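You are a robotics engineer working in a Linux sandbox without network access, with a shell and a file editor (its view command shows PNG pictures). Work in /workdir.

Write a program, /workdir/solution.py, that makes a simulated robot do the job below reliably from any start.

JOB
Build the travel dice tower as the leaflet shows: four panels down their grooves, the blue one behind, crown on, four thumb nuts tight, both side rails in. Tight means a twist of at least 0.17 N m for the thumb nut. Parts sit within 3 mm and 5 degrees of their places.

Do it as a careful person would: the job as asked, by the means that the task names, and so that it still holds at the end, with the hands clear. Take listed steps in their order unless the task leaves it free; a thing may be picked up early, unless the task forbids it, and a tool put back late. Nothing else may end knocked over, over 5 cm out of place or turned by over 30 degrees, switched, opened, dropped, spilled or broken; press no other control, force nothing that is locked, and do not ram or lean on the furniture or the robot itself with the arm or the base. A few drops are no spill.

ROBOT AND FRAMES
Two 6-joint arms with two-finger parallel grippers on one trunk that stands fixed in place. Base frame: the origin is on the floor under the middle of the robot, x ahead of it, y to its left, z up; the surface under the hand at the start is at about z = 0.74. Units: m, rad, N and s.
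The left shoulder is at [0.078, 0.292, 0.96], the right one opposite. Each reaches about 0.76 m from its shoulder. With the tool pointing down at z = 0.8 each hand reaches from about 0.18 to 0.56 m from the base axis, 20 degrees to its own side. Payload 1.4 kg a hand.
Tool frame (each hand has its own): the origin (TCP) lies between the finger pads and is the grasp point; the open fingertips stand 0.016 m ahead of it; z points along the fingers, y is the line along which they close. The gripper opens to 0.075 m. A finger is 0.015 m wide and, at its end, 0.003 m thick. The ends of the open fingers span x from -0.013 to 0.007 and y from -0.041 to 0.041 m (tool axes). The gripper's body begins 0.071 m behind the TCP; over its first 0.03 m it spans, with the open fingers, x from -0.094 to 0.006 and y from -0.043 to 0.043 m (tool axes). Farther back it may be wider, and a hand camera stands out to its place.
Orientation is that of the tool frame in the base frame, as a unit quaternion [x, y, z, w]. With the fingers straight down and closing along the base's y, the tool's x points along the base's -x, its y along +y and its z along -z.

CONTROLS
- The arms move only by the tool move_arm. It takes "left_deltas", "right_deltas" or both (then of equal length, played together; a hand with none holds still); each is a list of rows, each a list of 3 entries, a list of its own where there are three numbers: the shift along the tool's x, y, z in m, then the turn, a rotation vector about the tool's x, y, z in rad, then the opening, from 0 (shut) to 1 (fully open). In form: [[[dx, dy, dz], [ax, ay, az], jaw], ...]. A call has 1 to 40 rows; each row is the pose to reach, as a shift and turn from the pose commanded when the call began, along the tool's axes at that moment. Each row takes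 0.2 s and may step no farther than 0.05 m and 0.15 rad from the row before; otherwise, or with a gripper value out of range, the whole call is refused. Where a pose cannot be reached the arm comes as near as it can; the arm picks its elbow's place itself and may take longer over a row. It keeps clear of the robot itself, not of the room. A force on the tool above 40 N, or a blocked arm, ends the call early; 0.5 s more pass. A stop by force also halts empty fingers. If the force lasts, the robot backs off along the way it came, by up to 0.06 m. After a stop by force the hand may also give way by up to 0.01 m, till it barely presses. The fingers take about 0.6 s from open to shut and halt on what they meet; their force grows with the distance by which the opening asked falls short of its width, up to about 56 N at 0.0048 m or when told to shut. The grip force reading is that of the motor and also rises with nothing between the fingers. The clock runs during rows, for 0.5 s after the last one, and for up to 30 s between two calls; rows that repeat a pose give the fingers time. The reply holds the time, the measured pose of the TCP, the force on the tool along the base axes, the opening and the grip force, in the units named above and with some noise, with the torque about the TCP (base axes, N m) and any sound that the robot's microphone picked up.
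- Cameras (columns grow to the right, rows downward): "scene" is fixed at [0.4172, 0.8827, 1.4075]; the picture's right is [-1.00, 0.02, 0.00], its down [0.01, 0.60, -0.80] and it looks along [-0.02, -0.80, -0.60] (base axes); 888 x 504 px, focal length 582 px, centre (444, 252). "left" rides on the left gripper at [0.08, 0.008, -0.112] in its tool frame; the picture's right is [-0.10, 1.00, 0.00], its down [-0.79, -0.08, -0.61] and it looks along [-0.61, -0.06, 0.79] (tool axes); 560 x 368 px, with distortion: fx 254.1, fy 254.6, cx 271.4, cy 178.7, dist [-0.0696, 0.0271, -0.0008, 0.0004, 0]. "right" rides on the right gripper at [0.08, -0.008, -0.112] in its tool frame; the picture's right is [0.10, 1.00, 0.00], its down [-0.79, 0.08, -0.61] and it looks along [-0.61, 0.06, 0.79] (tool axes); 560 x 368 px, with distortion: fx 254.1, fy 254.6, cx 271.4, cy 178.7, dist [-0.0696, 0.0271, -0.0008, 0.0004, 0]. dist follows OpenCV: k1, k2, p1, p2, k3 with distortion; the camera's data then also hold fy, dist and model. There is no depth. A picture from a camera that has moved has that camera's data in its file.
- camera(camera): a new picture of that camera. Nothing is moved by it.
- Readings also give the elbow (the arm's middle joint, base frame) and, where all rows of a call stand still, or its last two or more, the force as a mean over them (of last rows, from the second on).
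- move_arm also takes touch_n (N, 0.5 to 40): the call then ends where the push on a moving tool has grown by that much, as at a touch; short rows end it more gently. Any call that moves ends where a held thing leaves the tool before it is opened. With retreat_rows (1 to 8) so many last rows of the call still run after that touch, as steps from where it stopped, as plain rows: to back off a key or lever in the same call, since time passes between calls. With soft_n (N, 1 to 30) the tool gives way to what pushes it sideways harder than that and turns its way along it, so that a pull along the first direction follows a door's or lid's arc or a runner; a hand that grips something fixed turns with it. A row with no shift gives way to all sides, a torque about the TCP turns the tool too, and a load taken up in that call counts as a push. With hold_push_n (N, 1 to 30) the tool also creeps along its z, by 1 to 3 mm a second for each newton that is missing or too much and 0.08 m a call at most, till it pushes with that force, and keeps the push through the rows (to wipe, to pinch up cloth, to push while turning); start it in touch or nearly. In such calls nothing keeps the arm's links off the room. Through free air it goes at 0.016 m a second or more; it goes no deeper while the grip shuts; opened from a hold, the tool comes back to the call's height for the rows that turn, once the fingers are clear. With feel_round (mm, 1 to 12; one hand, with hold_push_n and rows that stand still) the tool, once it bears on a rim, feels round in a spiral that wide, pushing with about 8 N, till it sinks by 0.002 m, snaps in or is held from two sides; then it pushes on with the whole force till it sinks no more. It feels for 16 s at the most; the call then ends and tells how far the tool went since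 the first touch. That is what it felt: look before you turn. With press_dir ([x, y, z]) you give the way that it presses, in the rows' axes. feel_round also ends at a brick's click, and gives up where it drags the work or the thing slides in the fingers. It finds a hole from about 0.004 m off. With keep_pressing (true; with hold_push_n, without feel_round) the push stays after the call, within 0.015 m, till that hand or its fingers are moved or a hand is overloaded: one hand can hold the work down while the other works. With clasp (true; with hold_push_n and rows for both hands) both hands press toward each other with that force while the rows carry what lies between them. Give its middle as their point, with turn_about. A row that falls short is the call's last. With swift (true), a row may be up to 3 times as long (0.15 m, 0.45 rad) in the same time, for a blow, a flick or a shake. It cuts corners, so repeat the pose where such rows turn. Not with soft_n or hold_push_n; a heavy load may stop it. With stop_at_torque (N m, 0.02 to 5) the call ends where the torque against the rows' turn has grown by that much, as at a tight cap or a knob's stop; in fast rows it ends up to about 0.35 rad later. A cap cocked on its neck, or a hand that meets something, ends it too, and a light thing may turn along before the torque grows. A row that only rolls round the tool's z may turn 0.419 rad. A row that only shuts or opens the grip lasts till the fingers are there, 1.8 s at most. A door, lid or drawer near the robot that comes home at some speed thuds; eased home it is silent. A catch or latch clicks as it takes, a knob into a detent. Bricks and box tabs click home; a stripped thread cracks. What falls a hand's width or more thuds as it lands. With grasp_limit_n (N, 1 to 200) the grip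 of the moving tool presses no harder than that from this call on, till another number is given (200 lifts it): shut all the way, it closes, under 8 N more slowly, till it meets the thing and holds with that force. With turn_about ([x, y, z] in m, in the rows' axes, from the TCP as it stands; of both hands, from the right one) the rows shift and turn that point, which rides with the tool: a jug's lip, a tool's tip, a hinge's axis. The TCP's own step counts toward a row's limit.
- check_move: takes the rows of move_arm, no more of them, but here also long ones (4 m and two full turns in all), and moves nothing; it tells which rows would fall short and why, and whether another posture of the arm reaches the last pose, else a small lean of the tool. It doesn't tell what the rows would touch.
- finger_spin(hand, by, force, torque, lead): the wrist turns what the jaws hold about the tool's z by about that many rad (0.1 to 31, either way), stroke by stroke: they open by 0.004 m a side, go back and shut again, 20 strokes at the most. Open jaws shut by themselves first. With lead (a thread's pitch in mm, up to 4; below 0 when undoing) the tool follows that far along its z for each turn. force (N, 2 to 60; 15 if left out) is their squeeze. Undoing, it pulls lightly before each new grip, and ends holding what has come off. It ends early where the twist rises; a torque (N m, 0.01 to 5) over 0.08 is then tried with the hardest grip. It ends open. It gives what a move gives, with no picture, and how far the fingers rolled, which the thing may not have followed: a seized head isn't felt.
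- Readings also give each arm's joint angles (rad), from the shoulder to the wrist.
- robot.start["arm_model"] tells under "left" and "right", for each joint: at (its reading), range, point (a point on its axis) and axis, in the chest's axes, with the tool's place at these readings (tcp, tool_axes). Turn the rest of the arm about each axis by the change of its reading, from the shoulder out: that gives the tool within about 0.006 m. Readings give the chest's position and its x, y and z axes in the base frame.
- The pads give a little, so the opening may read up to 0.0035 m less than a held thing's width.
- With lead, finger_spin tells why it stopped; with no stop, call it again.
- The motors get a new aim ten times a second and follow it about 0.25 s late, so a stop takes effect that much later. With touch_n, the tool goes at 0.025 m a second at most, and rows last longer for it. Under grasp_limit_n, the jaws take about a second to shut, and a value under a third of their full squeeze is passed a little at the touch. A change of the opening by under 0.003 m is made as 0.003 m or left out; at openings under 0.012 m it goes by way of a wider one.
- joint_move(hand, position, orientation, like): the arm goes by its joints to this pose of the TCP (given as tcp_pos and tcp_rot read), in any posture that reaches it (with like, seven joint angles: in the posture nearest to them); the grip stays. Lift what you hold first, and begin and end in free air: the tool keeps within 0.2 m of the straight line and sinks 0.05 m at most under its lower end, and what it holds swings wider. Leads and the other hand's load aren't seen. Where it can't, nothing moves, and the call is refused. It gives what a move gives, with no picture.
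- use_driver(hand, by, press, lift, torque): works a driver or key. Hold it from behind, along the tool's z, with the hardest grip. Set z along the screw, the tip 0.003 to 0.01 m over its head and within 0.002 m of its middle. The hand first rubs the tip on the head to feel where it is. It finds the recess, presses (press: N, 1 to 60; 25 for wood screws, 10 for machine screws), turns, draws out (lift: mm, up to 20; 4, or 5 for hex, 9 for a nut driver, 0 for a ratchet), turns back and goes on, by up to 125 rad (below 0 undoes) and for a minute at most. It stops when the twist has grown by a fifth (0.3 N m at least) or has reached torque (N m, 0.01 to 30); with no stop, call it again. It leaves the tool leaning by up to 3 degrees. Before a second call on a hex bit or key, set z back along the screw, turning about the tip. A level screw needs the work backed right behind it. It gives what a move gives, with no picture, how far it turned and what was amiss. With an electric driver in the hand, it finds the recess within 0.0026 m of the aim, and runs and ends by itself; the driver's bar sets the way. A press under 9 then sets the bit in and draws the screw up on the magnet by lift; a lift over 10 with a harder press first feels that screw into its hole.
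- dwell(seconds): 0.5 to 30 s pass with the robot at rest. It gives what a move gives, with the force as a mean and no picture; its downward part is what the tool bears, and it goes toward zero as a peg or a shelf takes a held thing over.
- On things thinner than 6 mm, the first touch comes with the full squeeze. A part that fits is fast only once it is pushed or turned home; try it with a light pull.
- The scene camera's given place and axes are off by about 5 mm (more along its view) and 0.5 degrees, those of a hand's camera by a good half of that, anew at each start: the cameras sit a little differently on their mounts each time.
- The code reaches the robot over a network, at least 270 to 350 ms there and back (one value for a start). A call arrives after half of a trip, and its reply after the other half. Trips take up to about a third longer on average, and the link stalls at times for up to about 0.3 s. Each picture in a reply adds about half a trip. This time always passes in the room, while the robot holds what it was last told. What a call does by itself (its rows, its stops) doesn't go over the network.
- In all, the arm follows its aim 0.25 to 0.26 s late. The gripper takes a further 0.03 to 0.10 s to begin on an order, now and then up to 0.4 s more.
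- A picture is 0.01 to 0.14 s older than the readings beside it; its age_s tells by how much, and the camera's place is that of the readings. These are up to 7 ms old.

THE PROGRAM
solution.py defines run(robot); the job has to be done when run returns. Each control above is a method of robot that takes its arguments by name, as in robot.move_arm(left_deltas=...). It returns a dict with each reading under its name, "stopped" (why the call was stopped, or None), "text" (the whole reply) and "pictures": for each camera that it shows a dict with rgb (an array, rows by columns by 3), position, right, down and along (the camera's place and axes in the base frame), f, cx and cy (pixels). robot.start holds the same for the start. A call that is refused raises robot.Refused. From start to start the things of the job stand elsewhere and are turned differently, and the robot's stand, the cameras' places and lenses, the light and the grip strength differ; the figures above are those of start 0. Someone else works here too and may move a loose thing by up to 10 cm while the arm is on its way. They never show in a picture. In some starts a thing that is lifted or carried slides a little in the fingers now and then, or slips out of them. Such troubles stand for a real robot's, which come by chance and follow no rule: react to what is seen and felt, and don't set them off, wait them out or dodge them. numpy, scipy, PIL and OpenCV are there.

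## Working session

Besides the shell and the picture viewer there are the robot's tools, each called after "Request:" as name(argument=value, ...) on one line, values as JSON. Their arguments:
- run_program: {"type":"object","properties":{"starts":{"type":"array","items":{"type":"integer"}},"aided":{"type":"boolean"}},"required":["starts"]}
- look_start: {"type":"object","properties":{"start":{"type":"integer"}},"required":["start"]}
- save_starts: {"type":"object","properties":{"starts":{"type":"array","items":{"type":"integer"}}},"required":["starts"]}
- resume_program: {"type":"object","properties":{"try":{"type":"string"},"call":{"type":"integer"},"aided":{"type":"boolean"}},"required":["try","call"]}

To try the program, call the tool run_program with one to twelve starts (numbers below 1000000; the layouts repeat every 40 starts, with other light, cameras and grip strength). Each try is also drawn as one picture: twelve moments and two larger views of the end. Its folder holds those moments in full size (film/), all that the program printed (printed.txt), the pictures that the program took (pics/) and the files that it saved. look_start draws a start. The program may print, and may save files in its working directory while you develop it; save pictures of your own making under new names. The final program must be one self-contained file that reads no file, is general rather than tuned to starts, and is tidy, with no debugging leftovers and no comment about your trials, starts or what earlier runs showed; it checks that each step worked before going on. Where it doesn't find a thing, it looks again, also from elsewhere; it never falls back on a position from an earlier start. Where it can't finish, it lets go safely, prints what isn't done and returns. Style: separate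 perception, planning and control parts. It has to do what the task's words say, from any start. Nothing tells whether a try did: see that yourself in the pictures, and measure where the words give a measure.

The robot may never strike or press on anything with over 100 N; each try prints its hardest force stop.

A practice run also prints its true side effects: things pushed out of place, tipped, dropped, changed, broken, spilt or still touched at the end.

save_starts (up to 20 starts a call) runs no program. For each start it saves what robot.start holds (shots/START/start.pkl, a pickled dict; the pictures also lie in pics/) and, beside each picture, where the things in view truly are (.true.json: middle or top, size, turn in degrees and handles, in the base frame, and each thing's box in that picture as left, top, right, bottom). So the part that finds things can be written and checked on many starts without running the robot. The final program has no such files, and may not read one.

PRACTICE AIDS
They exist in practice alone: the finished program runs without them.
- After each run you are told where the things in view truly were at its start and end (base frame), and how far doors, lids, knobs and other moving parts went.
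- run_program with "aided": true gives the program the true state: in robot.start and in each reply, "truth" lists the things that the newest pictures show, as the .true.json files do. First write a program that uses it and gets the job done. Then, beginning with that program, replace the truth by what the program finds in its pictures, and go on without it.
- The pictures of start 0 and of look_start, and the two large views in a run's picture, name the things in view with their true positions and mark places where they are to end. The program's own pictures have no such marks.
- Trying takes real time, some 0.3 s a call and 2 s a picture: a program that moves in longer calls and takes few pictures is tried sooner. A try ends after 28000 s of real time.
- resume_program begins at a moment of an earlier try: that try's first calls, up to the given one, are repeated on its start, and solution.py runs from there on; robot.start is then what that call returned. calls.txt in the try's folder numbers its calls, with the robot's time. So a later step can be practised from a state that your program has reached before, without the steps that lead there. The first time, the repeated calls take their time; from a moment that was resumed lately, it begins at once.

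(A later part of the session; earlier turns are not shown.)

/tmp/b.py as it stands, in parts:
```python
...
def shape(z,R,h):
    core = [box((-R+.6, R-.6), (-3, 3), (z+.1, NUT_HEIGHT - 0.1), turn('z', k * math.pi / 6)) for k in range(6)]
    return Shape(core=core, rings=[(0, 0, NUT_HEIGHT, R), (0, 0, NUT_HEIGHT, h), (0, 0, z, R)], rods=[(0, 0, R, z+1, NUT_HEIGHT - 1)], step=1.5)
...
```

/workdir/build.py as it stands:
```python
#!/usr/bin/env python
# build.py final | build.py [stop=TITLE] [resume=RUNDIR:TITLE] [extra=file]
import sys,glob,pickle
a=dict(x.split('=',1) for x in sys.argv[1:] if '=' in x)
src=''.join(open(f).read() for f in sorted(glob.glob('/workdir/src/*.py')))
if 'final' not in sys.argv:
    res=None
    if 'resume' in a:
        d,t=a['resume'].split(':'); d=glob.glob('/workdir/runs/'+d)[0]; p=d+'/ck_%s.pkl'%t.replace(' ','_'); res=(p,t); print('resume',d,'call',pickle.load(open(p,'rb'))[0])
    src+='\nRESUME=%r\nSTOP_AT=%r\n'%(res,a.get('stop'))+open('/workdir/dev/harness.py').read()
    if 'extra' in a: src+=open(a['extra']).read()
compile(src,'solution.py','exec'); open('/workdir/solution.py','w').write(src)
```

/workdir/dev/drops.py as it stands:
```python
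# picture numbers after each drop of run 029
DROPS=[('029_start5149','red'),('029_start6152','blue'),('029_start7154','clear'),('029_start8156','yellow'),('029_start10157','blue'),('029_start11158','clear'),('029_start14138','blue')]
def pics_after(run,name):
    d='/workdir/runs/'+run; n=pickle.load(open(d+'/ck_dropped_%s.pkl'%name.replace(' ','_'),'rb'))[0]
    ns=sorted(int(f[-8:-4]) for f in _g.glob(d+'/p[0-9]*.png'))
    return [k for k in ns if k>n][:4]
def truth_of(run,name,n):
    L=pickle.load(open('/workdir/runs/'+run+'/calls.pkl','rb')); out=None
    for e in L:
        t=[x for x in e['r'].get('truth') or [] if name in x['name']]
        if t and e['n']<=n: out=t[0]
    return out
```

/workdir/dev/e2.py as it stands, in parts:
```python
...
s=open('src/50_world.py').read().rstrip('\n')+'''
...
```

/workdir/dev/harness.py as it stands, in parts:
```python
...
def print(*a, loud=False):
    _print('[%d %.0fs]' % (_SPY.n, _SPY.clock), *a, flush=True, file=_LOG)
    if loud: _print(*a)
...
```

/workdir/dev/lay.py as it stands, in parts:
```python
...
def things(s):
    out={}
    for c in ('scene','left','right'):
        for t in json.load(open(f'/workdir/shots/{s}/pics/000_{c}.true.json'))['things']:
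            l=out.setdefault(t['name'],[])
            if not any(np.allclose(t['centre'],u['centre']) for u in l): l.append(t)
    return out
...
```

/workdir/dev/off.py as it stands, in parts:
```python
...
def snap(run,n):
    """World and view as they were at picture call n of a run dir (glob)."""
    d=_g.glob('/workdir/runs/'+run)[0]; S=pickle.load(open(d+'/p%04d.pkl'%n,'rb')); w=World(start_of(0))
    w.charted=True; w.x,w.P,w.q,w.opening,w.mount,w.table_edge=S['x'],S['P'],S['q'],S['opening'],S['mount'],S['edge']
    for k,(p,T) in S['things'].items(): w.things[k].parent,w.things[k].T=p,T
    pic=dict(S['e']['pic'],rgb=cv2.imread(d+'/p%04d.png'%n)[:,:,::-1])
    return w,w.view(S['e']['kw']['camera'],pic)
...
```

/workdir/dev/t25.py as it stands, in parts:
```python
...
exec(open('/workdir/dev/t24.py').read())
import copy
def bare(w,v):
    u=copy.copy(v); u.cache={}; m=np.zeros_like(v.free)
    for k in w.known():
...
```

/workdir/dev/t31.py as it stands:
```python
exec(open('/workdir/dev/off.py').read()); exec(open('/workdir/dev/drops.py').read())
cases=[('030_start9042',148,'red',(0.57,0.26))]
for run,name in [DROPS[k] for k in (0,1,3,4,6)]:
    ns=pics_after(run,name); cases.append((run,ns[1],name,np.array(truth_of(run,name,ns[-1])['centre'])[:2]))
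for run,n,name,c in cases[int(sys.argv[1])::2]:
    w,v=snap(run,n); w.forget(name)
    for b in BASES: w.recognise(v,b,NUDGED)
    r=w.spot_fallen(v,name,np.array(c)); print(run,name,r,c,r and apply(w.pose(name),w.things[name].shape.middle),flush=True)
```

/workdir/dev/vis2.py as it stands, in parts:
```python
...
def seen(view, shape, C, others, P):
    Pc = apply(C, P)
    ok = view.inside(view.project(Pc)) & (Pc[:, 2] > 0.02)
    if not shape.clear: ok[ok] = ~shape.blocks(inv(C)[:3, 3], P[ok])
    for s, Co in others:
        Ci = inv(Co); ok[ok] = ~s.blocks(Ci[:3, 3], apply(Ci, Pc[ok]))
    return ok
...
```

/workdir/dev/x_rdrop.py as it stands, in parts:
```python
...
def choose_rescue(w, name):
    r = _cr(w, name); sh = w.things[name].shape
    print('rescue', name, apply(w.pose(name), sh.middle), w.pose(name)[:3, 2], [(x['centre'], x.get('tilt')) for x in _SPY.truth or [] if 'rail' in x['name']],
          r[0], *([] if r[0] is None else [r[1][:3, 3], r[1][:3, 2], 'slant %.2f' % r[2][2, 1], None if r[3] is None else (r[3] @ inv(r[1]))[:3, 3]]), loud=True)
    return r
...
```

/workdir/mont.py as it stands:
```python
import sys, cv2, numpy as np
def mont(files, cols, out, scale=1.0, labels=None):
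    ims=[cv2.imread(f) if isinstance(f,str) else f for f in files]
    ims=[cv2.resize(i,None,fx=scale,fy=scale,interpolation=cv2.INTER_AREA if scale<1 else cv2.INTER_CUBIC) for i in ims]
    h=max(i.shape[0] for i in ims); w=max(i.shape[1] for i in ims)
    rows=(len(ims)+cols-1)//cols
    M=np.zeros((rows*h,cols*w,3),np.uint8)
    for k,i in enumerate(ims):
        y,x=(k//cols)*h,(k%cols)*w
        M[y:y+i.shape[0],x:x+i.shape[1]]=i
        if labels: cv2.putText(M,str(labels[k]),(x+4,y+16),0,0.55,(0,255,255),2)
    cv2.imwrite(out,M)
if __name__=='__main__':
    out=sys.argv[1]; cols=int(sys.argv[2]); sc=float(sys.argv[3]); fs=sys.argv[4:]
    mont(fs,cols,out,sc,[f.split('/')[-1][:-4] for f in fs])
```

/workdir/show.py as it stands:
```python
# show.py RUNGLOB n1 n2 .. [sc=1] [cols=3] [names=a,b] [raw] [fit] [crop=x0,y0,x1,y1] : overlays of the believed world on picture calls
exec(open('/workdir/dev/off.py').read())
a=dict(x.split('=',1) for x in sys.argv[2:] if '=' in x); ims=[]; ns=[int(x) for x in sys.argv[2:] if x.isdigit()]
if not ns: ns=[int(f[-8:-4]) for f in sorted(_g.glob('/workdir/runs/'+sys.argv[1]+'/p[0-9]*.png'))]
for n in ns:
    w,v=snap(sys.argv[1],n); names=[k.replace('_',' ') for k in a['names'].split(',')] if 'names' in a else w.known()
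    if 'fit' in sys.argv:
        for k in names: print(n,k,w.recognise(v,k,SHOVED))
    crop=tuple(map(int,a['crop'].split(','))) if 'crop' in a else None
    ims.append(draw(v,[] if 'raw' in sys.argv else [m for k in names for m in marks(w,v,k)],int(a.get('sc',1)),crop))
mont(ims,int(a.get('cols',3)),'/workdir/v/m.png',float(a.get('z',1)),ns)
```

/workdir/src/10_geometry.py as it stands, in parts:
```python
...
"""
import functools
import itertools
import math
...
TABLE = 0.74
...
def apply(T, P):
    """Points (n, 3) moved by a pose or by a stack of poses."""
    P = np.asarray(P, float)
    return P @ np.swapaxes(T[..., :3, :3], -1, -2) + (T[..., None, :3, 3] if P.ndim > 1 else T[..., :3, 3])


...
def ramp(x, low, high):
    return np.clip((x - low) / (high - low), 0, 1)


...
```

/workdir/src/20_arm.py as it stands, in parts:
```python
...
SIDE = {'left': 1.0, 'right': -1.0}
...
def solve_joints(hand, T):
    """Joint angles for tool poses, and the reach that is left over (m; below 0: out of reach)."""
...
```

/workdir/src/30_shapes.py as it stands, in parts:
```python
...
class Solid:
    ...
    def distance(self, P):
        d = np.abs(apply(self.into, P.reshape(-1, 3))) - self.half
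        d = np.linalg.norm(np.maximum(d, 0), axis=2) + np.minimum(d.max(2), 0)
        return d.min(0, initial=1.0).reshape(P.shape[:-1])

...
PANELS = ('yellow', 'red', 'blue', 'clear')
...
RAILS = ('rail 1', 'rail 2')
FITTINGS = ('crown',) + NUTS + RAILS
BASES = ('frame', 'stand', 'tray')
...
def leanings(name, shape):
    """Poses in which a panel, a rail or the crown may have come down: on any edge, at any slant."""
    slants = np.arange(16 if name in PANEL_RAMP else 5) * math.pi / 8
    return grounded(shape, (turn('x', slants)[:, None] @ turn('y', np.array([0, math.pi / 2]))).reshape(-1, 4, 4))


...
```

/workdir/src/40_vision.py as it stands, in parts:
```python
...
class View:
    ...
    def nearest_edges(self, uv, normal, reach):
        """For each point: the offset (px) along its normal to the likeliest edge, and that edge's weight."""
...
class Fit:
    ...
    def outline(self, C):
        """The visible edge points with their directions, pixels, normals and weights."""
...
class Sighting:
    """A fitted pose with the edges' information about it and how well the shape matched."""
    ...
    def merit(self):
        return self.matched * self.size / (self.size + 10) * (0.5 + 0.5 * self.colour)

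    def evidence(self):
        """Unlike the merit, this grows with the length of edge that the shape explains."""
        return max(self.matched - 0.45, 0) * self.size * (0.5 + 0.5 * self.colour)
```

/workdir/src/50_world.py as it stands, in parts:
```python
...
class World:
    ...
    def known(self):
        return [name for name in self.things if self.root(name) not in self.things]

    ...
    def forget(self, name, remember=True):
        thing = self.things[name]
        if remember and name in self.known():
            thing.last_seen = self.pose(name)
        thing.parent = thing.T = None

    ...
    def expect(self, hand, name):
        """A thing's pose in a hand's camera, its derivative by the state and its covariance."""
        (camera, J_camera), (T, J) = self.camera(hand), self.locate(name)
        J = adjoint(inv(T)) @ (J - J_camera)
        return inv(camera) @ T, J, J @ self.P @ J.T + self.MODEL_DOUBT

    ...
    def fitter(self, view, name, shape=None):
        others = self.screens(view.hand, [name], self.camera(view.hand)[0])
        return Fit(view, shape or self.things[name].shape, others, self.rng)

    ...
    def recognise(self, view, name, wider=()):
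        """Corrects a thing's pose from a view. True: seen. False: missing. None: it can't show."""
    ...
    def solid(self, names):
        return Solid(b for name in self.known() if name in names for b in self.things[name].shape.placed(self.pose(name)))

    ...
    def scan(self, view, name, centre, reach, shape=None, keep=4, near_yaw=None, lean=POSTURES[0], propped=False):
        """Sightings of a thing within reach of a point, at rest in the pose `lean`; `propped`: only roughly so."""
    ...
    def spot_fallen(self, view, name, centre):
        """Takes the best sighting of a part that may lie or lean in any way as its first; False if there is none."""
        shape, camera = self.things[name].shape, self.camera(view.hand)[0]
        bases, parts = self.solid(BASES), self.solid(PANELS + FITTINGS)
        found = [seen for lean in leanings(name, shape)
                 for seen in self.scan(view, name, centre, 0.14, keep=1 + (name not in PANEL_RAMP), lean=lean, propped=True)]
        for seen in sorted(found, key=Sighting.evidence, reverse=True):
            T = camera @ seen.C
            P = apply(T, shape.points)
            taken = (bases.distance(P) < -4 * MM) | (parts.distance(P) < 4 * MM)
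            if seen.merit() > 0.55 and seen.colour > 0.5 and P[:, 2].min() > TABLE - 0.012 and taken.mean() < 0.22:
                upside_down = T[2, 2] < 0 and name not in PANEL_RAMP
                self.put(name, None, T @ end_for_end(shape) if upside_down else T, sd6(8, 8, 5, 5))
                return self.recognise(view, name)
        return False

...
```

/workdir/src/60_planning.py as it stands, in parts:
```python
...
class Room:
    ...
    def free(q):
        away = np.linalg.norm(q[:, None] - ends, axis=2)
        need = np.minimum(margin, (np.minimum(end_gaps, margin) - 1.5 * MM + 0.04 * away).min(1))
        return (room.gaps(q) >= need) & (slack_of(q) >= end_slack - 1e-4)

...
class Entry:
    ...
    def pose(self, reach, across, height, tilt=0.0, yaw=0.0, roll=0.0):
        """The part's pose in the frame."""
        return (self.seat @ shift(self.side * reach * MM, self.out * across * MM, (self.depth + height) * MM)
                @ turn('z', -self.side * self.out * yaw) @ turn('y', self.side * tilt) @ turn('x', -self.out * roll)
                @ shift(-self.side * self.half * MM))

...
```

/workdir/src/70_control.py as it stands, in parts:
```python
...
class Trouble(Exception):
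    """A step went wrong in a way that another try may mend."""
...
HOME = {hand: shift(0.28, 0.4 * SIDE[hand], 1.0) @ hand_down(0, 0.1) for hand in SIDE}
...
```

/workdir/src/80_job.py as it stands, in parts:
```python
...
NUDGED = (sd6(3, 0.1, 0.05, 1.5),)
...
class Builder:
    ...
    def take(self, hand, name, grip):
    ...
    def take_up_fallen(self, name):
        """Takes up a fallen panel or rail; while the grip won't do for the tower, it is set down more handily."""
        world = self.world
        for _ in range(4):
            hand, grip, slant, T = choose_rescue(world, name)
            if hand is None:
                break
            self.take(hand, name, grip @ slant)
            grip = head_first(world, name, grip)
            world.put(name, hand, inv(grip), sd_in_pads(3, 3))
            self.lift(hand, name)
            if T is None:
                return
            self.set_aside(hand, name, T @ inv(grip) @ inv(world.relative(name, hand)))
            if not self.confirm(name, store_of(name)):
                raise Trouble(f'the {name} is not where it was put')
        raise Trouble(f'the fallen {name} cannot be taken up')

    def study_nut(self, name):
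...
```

View /workdir/v/m.png

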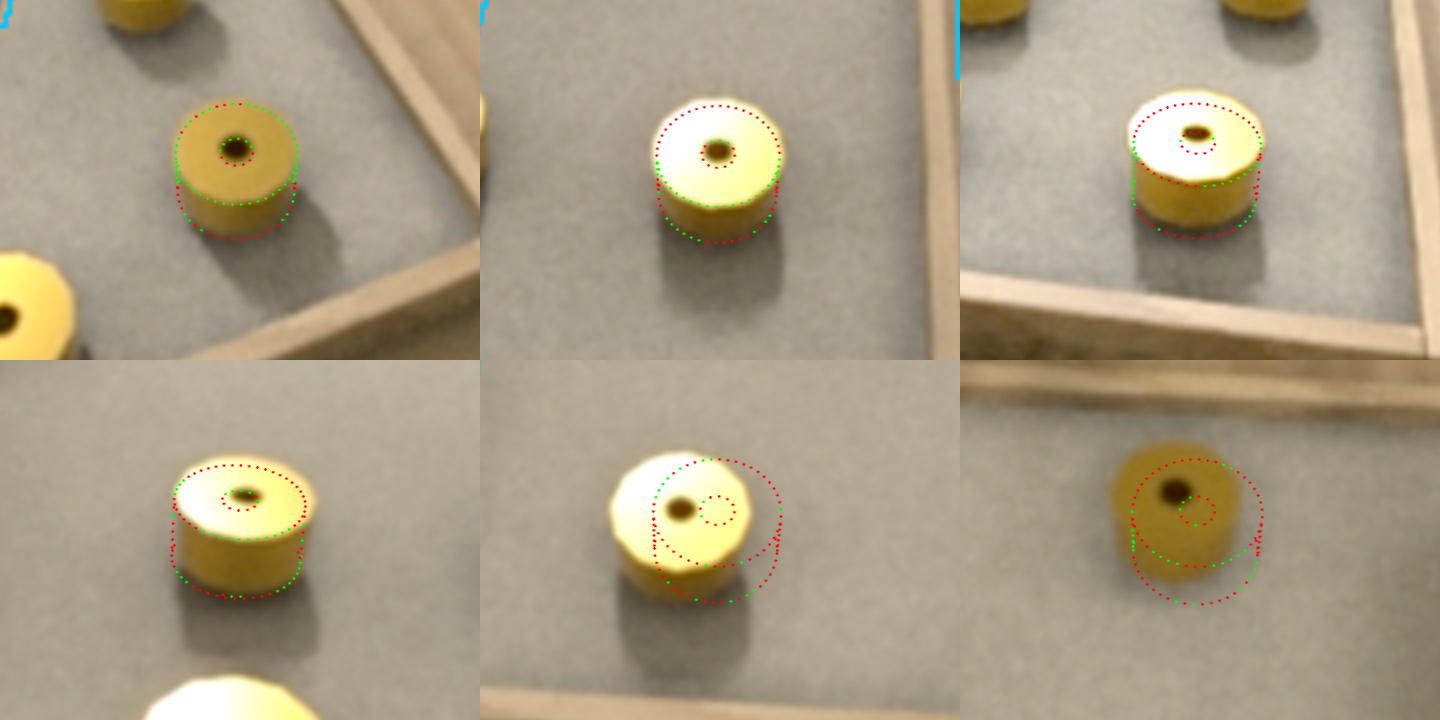

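```bash
cd /workdir && python show.py 032_start20030 68 70 72 102 cols=2 sc=1 && echo ok
```

```text
ok
```

View /workdir/v/m.png

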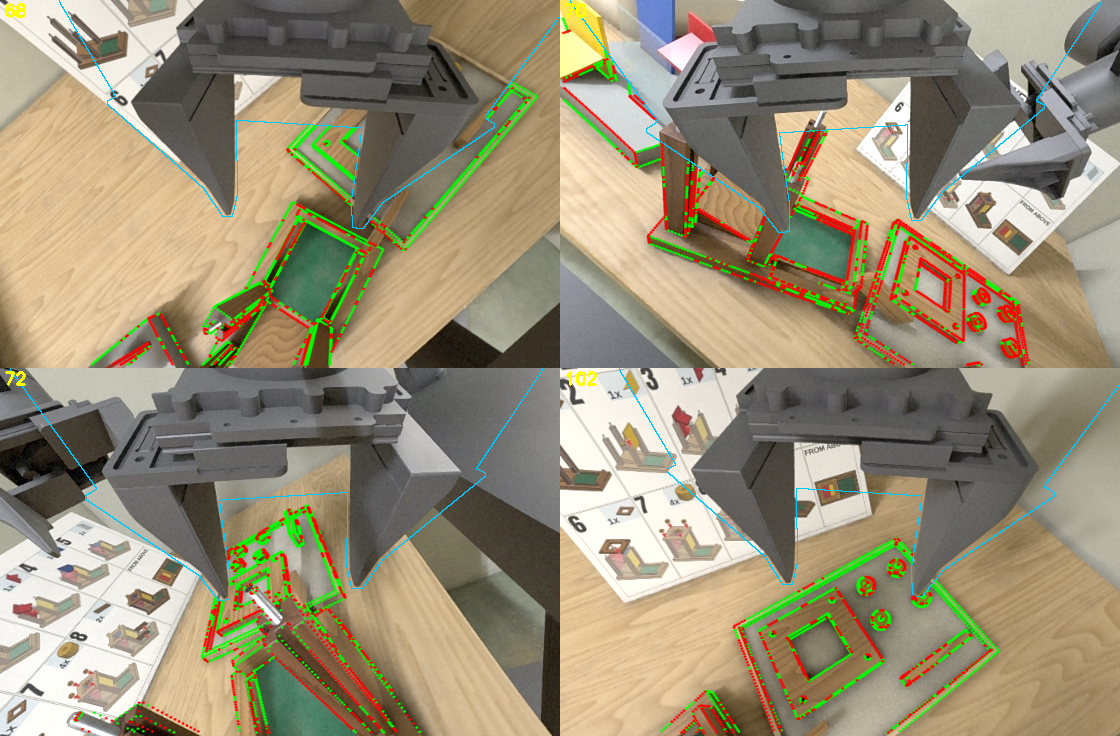

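```bash
cd /workdir && cat > /tmp/e3.py <<'EOF'
from dev.ed import *
sub(50, '''            if seen.merit() > 0.55 and seen.colour > 0.5 and P[:, 2].min() > TABLE - 0.012 and taken.mean() < 0.22:
''', '''            free = taken.mean() < 0.22 and bases.distance((T @ shape.boxes[0][0])[:3, 3]) > 0
            if seen.merit() > 0.55 and seen.colour > 0.5 and P[:, 2].min() > TABLE - 0.012 and free:
''')
sub(80, '''                raise Trouble(f'the {name} is not where it was put')
        raise Trouble(f'the fallen {name} cannot be taken up')''', '''                raise Trouble(f'the {name} is not where it was put')
        world.forget(name)
        raise Trouble(f'the fallen {name} cannot be taken up')''')
EOF
python /tmp/e3.py; cat > dev/t33.py <<'EOF'
exec(open('/workdir/dev/off.py').read())
for n in [(66,68,70),(64,82,95)][int(sys.argv[1])]:
    w,v=snap('032_start20030',n); name='rail 1'; w.forget(name)
    for b in BASES: w.recognise(v,b,NUDGED)
    r=w.spot_fallen(v,name,np.array([0.33,-0.03])); print(n,r,r and (apply(w.pose(name),w.things[name].shape.middle),w.pose(name)[:3,2]),flush=True)
    if r:
        for h in SIDE: w.q[h]=solve_joints(h,HOME[h])[0]
        x=choose_rescue(w,name); print('  ',x[0],x[3] is None)
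EOF
(python dev/t33.py 0 > /tmp/a.txt 2>&1 &  python dev/t33.py 1 > /tmp/b.txt 2>&1; wait); cat /tmp/a.txt /tmp/b.txt
```

```text
66 True (array([0.304, 0.018, 0.762]), array([0.912, 0.336, 0.237]))
   right False
68 True (array([ 0.427, -0.039,  0.78 ]), array([-0.025,  0.142,  0.989]))
   right True
70 True (array([0.288, 0.035, 0.768]), array([0.868, 0.321, 0.38 ]))
   right False
64 True (array([ 0.336, -0.053,  0.781]), array([-0.118, -0.403,  0.908]))
   right True
82 True (array([0.403, 0.059, 0.765]), array([0.937, 0.347, 0.036]))
   right False
95 True (array([ 0.334, -0.055,  0.779]), array([ 0.079, -0.42 ,  0.904]))
   right True
```

```bash
cd /workdir && cat src/40_vision.py
```

```text
# ======================================================================
# Perception
# ======================================================================

COLOURS = {  # from the logarithms of red, green and blue, with the fingers taken as grey
    'green': lambda r, g, b: ramp(g - r, 0.2, 0.4) * ramp(g - b, 0.0, 0.12),
    'blue': lambda r, g, b: ramp(b - r, 0.15, 0.4) * ramp(b - g, 0.1, 0.25),
    'red': lambda r, g, b: ramp(r - g, 0.25, 0.5) * ramp(b - g, -0.22, -0.08),
    'yellow': lambda r, g, b: ramp(1.9 * g - b - 0.9 * r, 0.25, 0.5) * ramp(r - g, -0.1, 0.05),
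    'brass': lambda r, g, b: ramp(1.9 * g - b - 0.9 * r, 0.3, 0.55) * ramp(g - b, 0.45, 0.7) * ramp(r - g, -0.1, 0.05),
    'wood': lambda r, g, b: ramp(r - b, 0.24, 0.4) * ramp(r - g, 0.07, 0.14),
    'brown': lambda r, g, b: ramp(r - g, 0.06, 0.13),
    'plain': lambda r, g, b: 1 - COLOURS['wood'](r, g, b),
}


class View:
    """A hand camera's picture, with its lens and the part of it that the gripper leaves free."""

    def __init__(self, hand, picture):
        self.hand, self.rgb = hand, np.asarray(picture['rgb'], np.float32) / 255
        self.height, self.width = self.rgb.shape[:2]
        self.focal = np.array([picture['f'], picture.get('fy', picture['f'])], float)
        self.centre = np.array([picture['cx'], picture['cy']], float) - 0.5
        self.dist = np.array(picture.get('dist', np.zeros(5)), float)
        u, _, vt = np.linalg.svd(np.column_stack([picture['right'], picture['down'], picture['along']]))
        self.read_pose = pose(u @ vt, picture['position'])
        self.glare = ramp(cv2.blur(self.rgb.max(2), (3, 3)), 0.8, 0.88)
        self.rgb *= 0.42 / max(float(np.median(self.rgb[:self.height // 2])), 0.02)
        self.tone = np.sqrt(self.rgb)
        self.free = np.ones((self.height, self.width), np.uint8)
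        self.white = np.zeros(3, np.float32)
        self.cache = {}

    def mask_gripper(self, tool, opening):
        """Leaves out the gripper (tool: its pose in the camera) and takes its grey as white."""
        covered = np.zeros_like(self.free)
        for P in gripper_hulls(opening):
            uv = np.clip(self.project(apply(tool, P)), -2000, 2000)
            cv2.fillConvexPoly(covered, cv2.convexHull(np.rint(uv).astype(np.int32)), 1)
        self.free = 1 - cv2.dilate(covered, np.ones((5, 5), np.uint8))
        logs = np.log(self.rgb[cv2.erode(covered, np.ones((15, 15), np.uint8)) > 0] + 0.02)
        self.white = np.median(logs - logs.mean(1, keepdims=True), 0)
        self.cache = {}

    def project(self, P):
        depth = np.maximum(P[..., 2], 1e-3)
        x, y = P[..., 0] / depth, P[..., 1] / depth
        k1, k2, p1, p2, k3 = self.dist
        r2 = np.minimum(x * x + y * y, 4.0)
        g = 1 + r2 * (k1 + r2 * (k2 + r2 * k3))
        return np.stack([x * g + 2 * p1 * x * y + p2 * (r2 + 2 * x * x),
                         y * g + p1 * (r2 + 2 * y * y) + 2 * p2 * x * y], -1) * self.focal + self.centre

    def sample(self, image, uv, layer=None):
        """The image's values at these pixels; 0 off the picture and on the gripper."""
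        u, v = np.rint(uv[..., 0]), np.rint(uv[..., 1])
        inside = (u > 2) & (u < self.width - 3) & (v > 2) & (v < self.height - 3)
        u, v = np.where(inside, u, 0).astype(int), np.where(inside, v, 0).astype(int)
        return (image[v, u] if layer is None else image[layer, v, u]) * (inside & (self.free[v, u] > 0))

    def shows(self, P):
        """Whether points (in the camera) fall on the free part of the picture."""
        return (self.sample(self.free, self.project(P)) > 0) & (P[..., 2] > 0.02)

    def colour(self, name):
        if name not in self.cache:
            logs = np.log(cv2.GaussianBlur(self.rgb, (0, 0), 0.8) + 0.02) - self.white
            self.cache[name] = COLOURS[name](*cv2.split(logs))
        return self.cache[name]

    def edge_layers(self, blur):
        """How much edge there is near each pixel, for each of twelve directions."""
        if 'edges' not in self.cache:
            tone = cv2.GaussianBlur(self.tone, (0, 0), 0.8)
            grey = tone.mean(2, keepdims=True)
            tone = np.concatenate([grey * 3 ** 0.5, 2 * (tone - grey)], 2)
            gx, gy = cv2.Sobel(tone, -1, 1, 0, scale=0.125), cv2.Sobel(tone, -1, 0, 1, scale=0.125)
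            a, b = (gx * gx - gy * gy).sum(2), 2 * (gx * gy).sum(2)
            power, angle = np.hypot(a, b), np.arctan2(b, a)
            power = power / (power + 0.045 ** 2) * self.free
            self.cache['edges'] = [power * np.exp(3 * (np.cos(angle - k * math.pi / 6) - 1)) for k in range(12)]
        if blur not in self.cache:
            wide = int(4 * blur + 6) | 1
            self.cache[blur] = np.stack([cv2.GaussianBlur(e, (0, 0), blur) - cv2.blur(cv2.blur(e, (wide, wide)), (wide, wide))
                                         for e in self.cache['edges']]) * np.float32(1.5 + blur)
        return self.cache[blur]

    def nearest_edges(self, uv, normal, reach):
        """For each point: the offset (px) along its normal to the likeliest edge, and that edge's weight."""
        s = np.arange(-2 * reach - 2, 2 * reach + 3) * 0.5
        along = np.column_stack([normal[:, 1], -normal[:, 0]])
        profile = 0
        for t in (-1.2, 0, 1.2):
            X = (uv[:, None] + s[:, None] * normal[:, None] + t * along[:, None]).astype(np.float32)
            profile = profile + cv2.remap(self.tone, X[..., 0], X[..., 1], cv2.INTER_CUBIC, borderMode=cv2.BORDER_REPLICATE) / 3
        step = profile[:, 2:] - profile[:, :-2]
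        grey = step.mean(2, keepdims=True)
        m = np.sqrt(3 * grey[..., 0] ** 2 + 4 * ((step - grey) ** 2).sum(2))
        inner, s = m[:, 1:-1], s[2:-2]
        peak = (inner >= m[:, :-2]) & (inner > m[:, 2:]) & (inner > 0.02)
        rank = np.where(peak, np.sqrt(inner) * np.exp(-0.5 * (s / (0.6 * reach)) ** 2), 0)
        i, k = np.arange(len(uv)), rank.argmax(1)
        a, b, c = m[i, k], m[i, k + 1], m[i, k + 2]
        offset = s[k] + 0.25 * np.clip((a - c) / np.minimum(a - 2 * b + c, -1e-6), -1, 1)
        return offset, np.where(rank[i, k] > 0, np.minimum(b / 0.1, 1.0), 0)


class Fit:
    """Fits one shape to one view. Poses are the shape's in the camera; `others` may hide it."""

    def __init__(self, view, shape, others, rng):
        self.view, self.shape, self.others, self.rng = view, shape, others, rng

    def unhidden(self, C, P, inner=False):
        """With `inner`, a point inside the shape stands for the surface in front of it."""
        seen = ~self.shape.hides(inv(C)[:3, 3], P) | (inner and self.shape.distance(P) < 0)
        seen[seen] = ~self.others.hides(np.zeros(3), apply(C, P[seen]))
        return seen

    def outline(self, C):
        """The visible edge points with their directions, pixels, normals and weights."""
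        P, D = self.shape.edges(inv(C)[:3, 3])
        Pc = apply(C, P)
        uv = self.view.project(Pc)
        tangent = self.view.project(apply(C, P + self.shape.step * D)) - uv
        length = np.linalg.norm(tangent, axis=1)
        seen = self.view.shows(Pc) & (length > 0.3)
        seen[seen] = self.unhidden(C, P[seen])
        normal = tangent[seen, ::-1] * (-1, 1) / length[seen, None]
        return P[seen], D[seen], uv[seen], normal, np.minimum(1, length[seen] / 2.5)

    def colour_scores(self, C, poses):
        score = np.zeros(len(poses))
        for colour, P, gain in self.shape.patches:
            P = P[self.unhidden(C, P, True)]
            if len(P):
                score += gain * self.view.sample(self.view.colour(colour), self.view.project(apply(poses, P))).mean(1)
        return score

    def scores(self, C, poses, blur, count):
        """How well each pose explains the picture, going by what is visible at the pose C."""
        P, D = self.shape.edges(inv(C)[:3, 3])
        pick = self.rng.permutation(len(P))[:4 * count]
        pick = pick[self.unhidden(C, P[pick])][:count]
        if len(pick) < 8:
            return np.zeros(len(poses))
        uv = self.view.project(apply(poses, P[pick]))
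        tangent = self.view.project(apply(poses, P[pick] + MM * D[pick])) - uv
        layer = np.rint(np.arctan2(tangent[..., 0], -tangent[..., 1]) * 12 / math.pi).astype(int) % 12
        weight = np.linalg.norm(tangent, axis=2)
        edges = (self.view.sample(self.view.edge_layers(blur), uv, layer) * weight).sum(1) / (weight.sum(1) + 1e-9)
        return edges + self.colour_scores(C, poses)

    def search(self, C, cov, blurs, count=200):
        """A cross-entropy search round the pose C, whose twist has this covariance."""
        mean, spread, stiff = np.zeros(6), cov, np.linalg.inv(cov)
        centre = pose(None, self.shape.middle)
        to_centre = adjoint(inv(centre))

        def posed(x):
            return C @ centre @ twist(to_centre @ x) @ inv(centre)
        for blur in blurs:
            X = mean + self.rng.standard_normal((count, 6)) @ np.linalg.cholesky(spread).T
            score = self.scores(posed(mean), np.array([posed(x) for x in X]), blur, 200) - 0.002 * (X @ stiff * X).sum(1)
            best = X[np.argsort(-score)[:count // 10]]
            spread = 0.7 * (best - mean).T @ (best - mean) / len(best) + 0.15 * spread
            mean = best[:len(best) // 2].mean(0)
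        return posed(mean)

    def refine(self, C, expected, cov, reaches=(3, 2, 2)):
        """Robust least squares on the edges, from C and held loosely to the expected pose."""
        stiff = 0.1 * np.linalg.inv(cov)
        for reach in reaches:
            P, _, uv, normal, share = self.outline(C)
            if len(P) < 12:
                return None
            offset, weight = self.view.nearest_edges(uv, normal, reach)
            Pc = apply(C, P)
            G = np.column_stack([((self.view.project(Pc + 1e-5 * C[:3, k]) - uv) * normal).sum(1) for k in range(3)]) / 1e-5
            J, x, home = np.hstack([G, np.cross(P, G)]), np.zeros(6), untwist(inv(C) @ expected)
            for _ in range(6):
                W = share * weight / (1 + ((offset - J @ x) / (0.2 * reach + 0.1)) ** 2) ** 2
                H = J.T @ (J * W[:, None])
                x = np.linalg.solve(H + stiff, J.T @ (W * offset) + stiff @ home)
            C = C @ twist(x)
        rest = offset - J @ x
        matched = share * (np.abs(rest) < 0.7) * ramp(weight, 0.15, 0.4)
        return Sighting(C, H, J.T @ (W * rest), matched.sum() / share.sum(), share.sum(), self.colour_share(C))

    def colour_share(self, C):
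        """How much of the shape's own colour, or glare, shows where it should (1 if that is not in view)."""
        view, values = self.view, []
        for colour, P, gain in self.shape.patches:
            P = apply(C, P[self.unhidden(C, P, True)])
            uv = view.project(P[view.shows(P)])
            if gain > 0:
                values += list(np.maximum(view.sample(view.colour(colour), uv), 0.8 * view.sample(view.glare, uv)))
        return float(np.mean(values)) if len(values) > 2 else 1.0

    def best(self, C, cov, tries=2):
        """The best fit near an expected pose."""
        corners = self.shape.corners[apply(C, self.shape.corners)[:, 2] > 0.03]
        if not len(corners):
            return None
        uv = self.view.project(apply(C, corners))
        moves = [self.view.project(apply(C @ twist(0.01 * x), corners)) - uv for x in np.linalg.cholesky(cov).T]
        doubt = 100 * np.median(np.linalg.norm(moves, axis=(0, 2)))
        blurs = [b for b in (6, 6, 4, 4, 2.5, 2.5, 1.5, 1.5) if b < max(2.6, 0.8 * doubt)]
        starts = [C] + [self.search(C, 1.5 * cov, blurs) for _ in range(tries if doubt > 1.0 else 0)]
        found = [s for s in (self.refine(start, C, cov) for start in starts) if s]
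        return max(found, key=Sighting.merit, default=None)


class Sighting:
    """A fitted pose with the edges' information about it and how well the shape matched."""

    def __init__(self, C, information, gradient, matched, size, colour):
        self.C, self.information, self.gradient = C, information, gradient
        self.matched, self.size, self.colour = matched, size, colour

    def merit(self):
        return self.matched * self.size / (self.size + 10) * (0.5 + 0.5 * self.colour)

    def evidence(self):
        """Unlike the merit, this grows with the length of edge that the shape explains."""
        return max(self.matched - 0.45, 0) * self.size * (0.5 + 0.5 * self.colour)
```

```bash
cd /workdir && cat > /tmp/e4.py <<'EOF'
from dev.ed import *
sub(40, '''    def project(self, P):''', '''    def without(self, uv):
        """A copy in which the surroundings of these pixels are left out, too."""
        view = copy.copy(self)
        view.free, view.cache = self.free.copy(), {}
        for u, v in np.rint(uv).astype(int).tolist():
            cv2.circle(view.free, (u, v), 2, 0, -1)
        return view

    def project(self, P):''')
sub(50, '''        bases, parts = self.solid(BASES), self.solid(PANELS + FITTINGS)
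        found = [seen for lean in leanings(name, shape)
                 for seen in self.scan(view, name,''', '''        bases, parts = self.solid(BASES), self.solid(PANELS + FITTINGS)
        unexplained = view.without(np.vstack([self.fitter(view, other).outline(self.expect(view.hand, other)[0])[2]
                                              for other in self.known()]))
        found = [seen for lean in leanings(name, shape)
                 for seen in self.scan(unexplained, name,''')
sub(10, 'import functools\n', 'import copy\nimport functools\n')
EOF
python /tmp/e4.py; head -30 src/10_geometry.py; (python dev/t33.py 0 > /tmp/a.txt 2>&1 &  python dev/t33.py 1 > /tmp/b.txt 2>&1; wait); cat /tmp/a.txt /tmp/b.txt
```

```text
"""Builds the travel dice tower with two soft arms and their hand cameras.

Geometry    poses, the arms' kinematics and the shapes of the parts
Perception  fits those shapes to pictures and learns the arms' errors from them
Planning    chooses the frame's place, grips, view points and free paths
Control     moves the arms
The job     the leaflet's steps, each checked before the next
"""
import copy
import functools
import itertools
import math

import cv2
import numpy as np
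from scipy.sparse.csgraph import dijkstra
from scipy.spatial.transform import Rotation

# ======================================================================
# Geometry
# ======================================================================

MM = 0.001
TABLE = 0.74


def rot(v):
    return cv2.Rodrigues(np.asarray(v, float))[0]


66 True (array([ 0.336, -0.052,  0.766]), array([ 0.111, -0.276,  0.955]))
   right True
68 True (array([ 0.202, -0.018,  0.761]), array([0.413, 0.049, 0.909]))
   right True
70 True (array([0.2  , 0.086, 0.756]), array([ 0.991, -0.002,  0.137]))
   None True
64 True (array([ 0.356, -0.015,  0.777]), array([ 0.073, -0.559,  0.826]))
   right True
82 False False
95 True (array([ 0.334, -0.055,  0.779]), array([ 0.08 , -0.422,  0.903]))
   right True
```

```bash
cd /workdir && cat > dev/t34.py <<'EOF'
exec(open('/workdir/dev/off.py').read())
cases=[('032_start20030',n,'rail 1',(0.336,-0.055,0.78),(0.33,-0.03)) for n in (64,66,68,70,95,97)]+[('031_start69',n,'rail 1',(0.24,0.005,0.762),(0.26,0.0)) for n in (653,655,659,661)]
for run,n,name,true,c in cases[int(sys.argv[1])::2]:
    w,v=snap(run,n); w.forget(name)
    for b in BASES: w.recognise(v,b,NUDGED)
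    shape,camera=w.things[name].shape,w.camera(v.hand)[0]
    u=v.without(np.vstack([w.fitter(v,o).outline(w.expect(v.hand,o)[0])[2] for o in w.known()]))
    found=[s for lean in leanings(name,shape) for s in w.scan(u,name,np.array(c),0.14,keep=2,lean=lean,propped=True)]
    print(run,n,' | '.join('%.0fmm m%.2f n%d e%.0f'%(1000*np.linalg.norm(apply(camera@s.C,shape.middle)-true),s.merit(),s.size,s.evidence()) for s in sorted(found,key=Sighting.evidence,reverse=True)[:5]),flush=True)
EOF
(python dev/t34.py 0 > /tmp/a.txt 2>&1 &  python dev/t34.py 1 > /tmp/b.txt 2>&1; wait); cat /tmp/a.txt /tmp/b.txt
```

```text
032_start20030 64 22mm m0.71 n102 e34 | 43mm m0.64 n136 e32 | 14mm m0.56 n157 e30 | 21mm m0.62 n113 e29 | 50mm m0.63 n100 e25
032_start20030 68 140mm m0.68 n106 e31 | 141mm m0.73 n83 e31 | 156mm m0.66 n95 e29 | 164mm m0.66 n82 e29 | 146mm m0.65 n104 e27
032_start20030 95 5mm m0.89 n101 e53 | 20mm m0.88 n78 e42 | 27mm m0.84 n65 e34 | 21mm m0.71 n63 e24 | 30mm m0.56 n73 e18
031_start69 653 115mm m0.64 n140 e33 | 2mm m0.81 n56 e29 | 92mm m0.55 n110 e27 | 47mm m0.58 n124 e27 | 12mm m0.74 n59 e25
031_start69 659 127mm m0.77 n111 e43 | 132mm m0.77 n102 e41 | 119mm m0.77 n101 e41 | 131mm m0.74 n100 e37 | 134mm m0.73 n100 e36
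032_start20030 66 14mm m0.77 n122 e47 | 21mm m0.75 n122 e44 | 43mm m0.72 n94 e33 | 27mm m0.71 n97 e32 | 13mm m0.57 n115 e24
032_start20030 70 198mm m0.63 n139 e32 | 199mm m0.63 n139 e32 | 215mm m0.64 n136 e32 | 213mm m0.58 n176 e30 | 208mm m0.59 n167 e29
032_start20030 97 147mm m0.68 n148 e41 | 139mm m0.64 n160 e36 | 144mm m0.63 n148 e34 | 145mm m0.59 n160 e28 | 135mm m0.57 n179 e27
031_start69 655 
031_start69 661 21mm m0.82 n133 e57 | 23mm m0.80 n135 e56 | 38mm m0.76 n150 e55 | 32mm m0.72 n105 e36 | 86mm m0.70 n90 e30
```

```bash
cd /workdir && python - <<'EOF'
s=open('dev/t34.py').read()
s=s.replace("    print(run,n,","""    def short(s):
        P,D,uv,nn,sh=w.fitter(u,name).outline(s.C); k=abs(D[:,0])<0.5
        if k.sum()<3: return 0,0
        off,wt=u.nearest_edges(uv[k],nn[k],2); m=sh[k]*(abs(off)<0.7)*ramp(wt,0.15,0.4)
        return m.sum()/sh[k].sum(),sh[k].sum()
    print(run,n,""").replace("e%.0f'%(","e%.0f s%.2f/%d'%(").replace("s.evidence()) for","s.evidence(),*short(s)) for")
open('dev/t34.py','w').write(s)
EOF
(python dev/t34.py 0 > /tmp/a.txt 2>&1 &  python dev/t34.py 1 > /tmp/b.txt 2>&1; wait); cat /tmp/a.txt /tmp/b.txt
```

```text
032_start20030 64 22mm m0.71 n102 e34 s0.60/16 | 43mm m0.64 n136 e32 s0.58/23 | 14mm m0.56 n157 e30 s0.41/43 | 21mm m0.62 n113 e29 s0.52/30 | 50mm m0.63 n100 e25 s0.69/24
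032_start20030 68 140mm m0.68 n106 e31 s0.10/8 | 141mm m0.73 n83 e31 s0.83/47 | 156mm m0.66 n95 e29 s0.56/41 | 164mm m0.66 n82 e29 s0.80/4 | 146mm m0.65 n104 e27 s0.00/7
032_start20030 95 5mm m0.89 n101 e53 s0.94/19 | 20mm m0.88 n78 e42 s1.00/4 | 27mm m0.84 n65 e34 s0.80/7 | 21mm m0.71 n63 e24 s0.60/15 | 30mm m0.56 n73 e18 s0.04/6
031_start69 653 115mm m0.64 n140 e33 s0.21/13 | 2mm m0.81 n56 e29 s0.68/12 | 92mm m0.55 n110 e27 s0.75/45 | 47mm m0.58 n124 e27 s0.31/14 | 12mm m0.74 n59 e25 s0.18/9
031_start69 659 127mm m0.77 n111 e43 s0.43/27 | 132mm m0.77 n102 e41 s0.27/17 | 119mm m0.77 n101 e41 s0.43/18 | 131mm m0.74 n100 e37 s0.36/24 | 134mm m0.73 n100 e36 s0.31/24
032_start20030 66 14mm m0.77 n122 e47 s0.54/18 | 21mm m0.75 n122 e44 s0.83/14 | 43mm m0.72 n94 e33 s0.85/6 | 27mm m0.71 n97 e32 s0.75/10 | 13mm m0.57 n115 e24 s0.37/20
032_start20030 70 198mm m0.63 n139 e32 s0.06/26 | 199mm m0.63 n139 e32 s0.06/27 | 215mm m0.64 n136 e32 s0.31/13 | 213mm m0.58 n176 e30 s0.08/48 | 208mm m0.59 n167 e29 s0.07/46
032_start20030 97 147mm m0.68 n148 e41 s0.44/18 | 139mm m0.64 n160 e36 s0.29/23 | 144mm m0.63 n148 e34 s0.18/45 | 145mm m0.59 n160 e28 s0.16/50 | 135mm m0.57 n179 e27 s0.09/47
031_start69 655 
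031_start69 661 21mm m0.82 n133 e57 s0.71/31 | 23mm m0.80 n135 e56 s0.77/29 | 38mm m0.76 n150 e55 s0.46/15 | 32mm m0.72 n105 e36 s0.69/32 | 86mm m0.70 n90 e30 s0.80/18
```

```bash
cd /workdir && cat > /tmp/e5.py <<'EOF'
from dev.ed import *
sub(50, '''            if seen.merit() > 0.55 and seen.colour > 0.5 and P[:, 2].min() > TABLE - 0.012 and free:
''', '''            if seen.merit() > least and seen.colour > 0.5 and P[:, 2].min() > TABLE - 0.012 and free:
''')
sub(50, '''        bases, parts = self.solid(BASES), self.solid(PANELS + FITTINGS)
''', '''        bases, parts = self.solid(BASES), self.solid(PANELS + FITTINGS)
        least = 0.8 - 4 * self.whim if name in RAILS else 0.55  # other wooden edges look much like a rail
''')
sub(80, '''            self.take(hand, name, grip @ slant)
''', '''            try:
                self.take(hand, name, grip @ slant)
            except Trouble:
                break
''')
EOF
python /tmp/e5.py; (python dev/t33.py 0 > /tmp/a.txt 2>&1 &  python dev/t33.py 1 > /tmp/b.txt 2>&1; wait); cat /tmp/a.txt /tmp/b.txt;  (python dev/t31.py 0 > /tmp/a.txt 2>&1 &  python dev/t31.py 1 > /tmp/b.txt 2>&1; wait); cat /tmp/a.txt /tmp/b.txt
```

```text
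66 False False
68 False False
70 False False
64 False False
82 False False
95 True (array([ 0.334, -0.055,  0.779]), array([ 0.08 , -0.422,  0.903]))
   right True
030_start9042 red False (0.57, 0.26) False
029_start6152 blue True [0.595 0.32 ] [0.588 0.323 0.759]
029_start10157 blue True [0.464 0.1  ] [0.458 0.086 0.74 ]
029_start5149 red True [0.445 0.284] [0.446 0.285 0.81 ]
029_start8156 yellow True [0.363 0.314] [0.377 0.31  0.757]
029_start14138 blue True [ 0.391 -0.092] [ 0.388 -0.1    0.777]
```

```bash
cd /workdir && ls -d runs/02[3-8]_* runs/031_* | sed 's/.*start//' | awk '{print $1%40}' | sort -n | uniq -c | awk '{printf "%s:%s ", $2, $1}'; echo; python build.py; cp -r src bak/src_033
```

```text
0:1 1:1 2:2 3:1 4:1 5:1 6:1 7:2 8:1 9:1 10:1 11:1 13:2 14:1 15:1 16:1 17:1 18:1 19:1 20:1 21:1 22:1 23:1 24:1 25:1 26:1 27:1 28:2 29:1 30:2 31:1 32:1 33:1 34:1 35:2 36:1 37:1 39:1 
```

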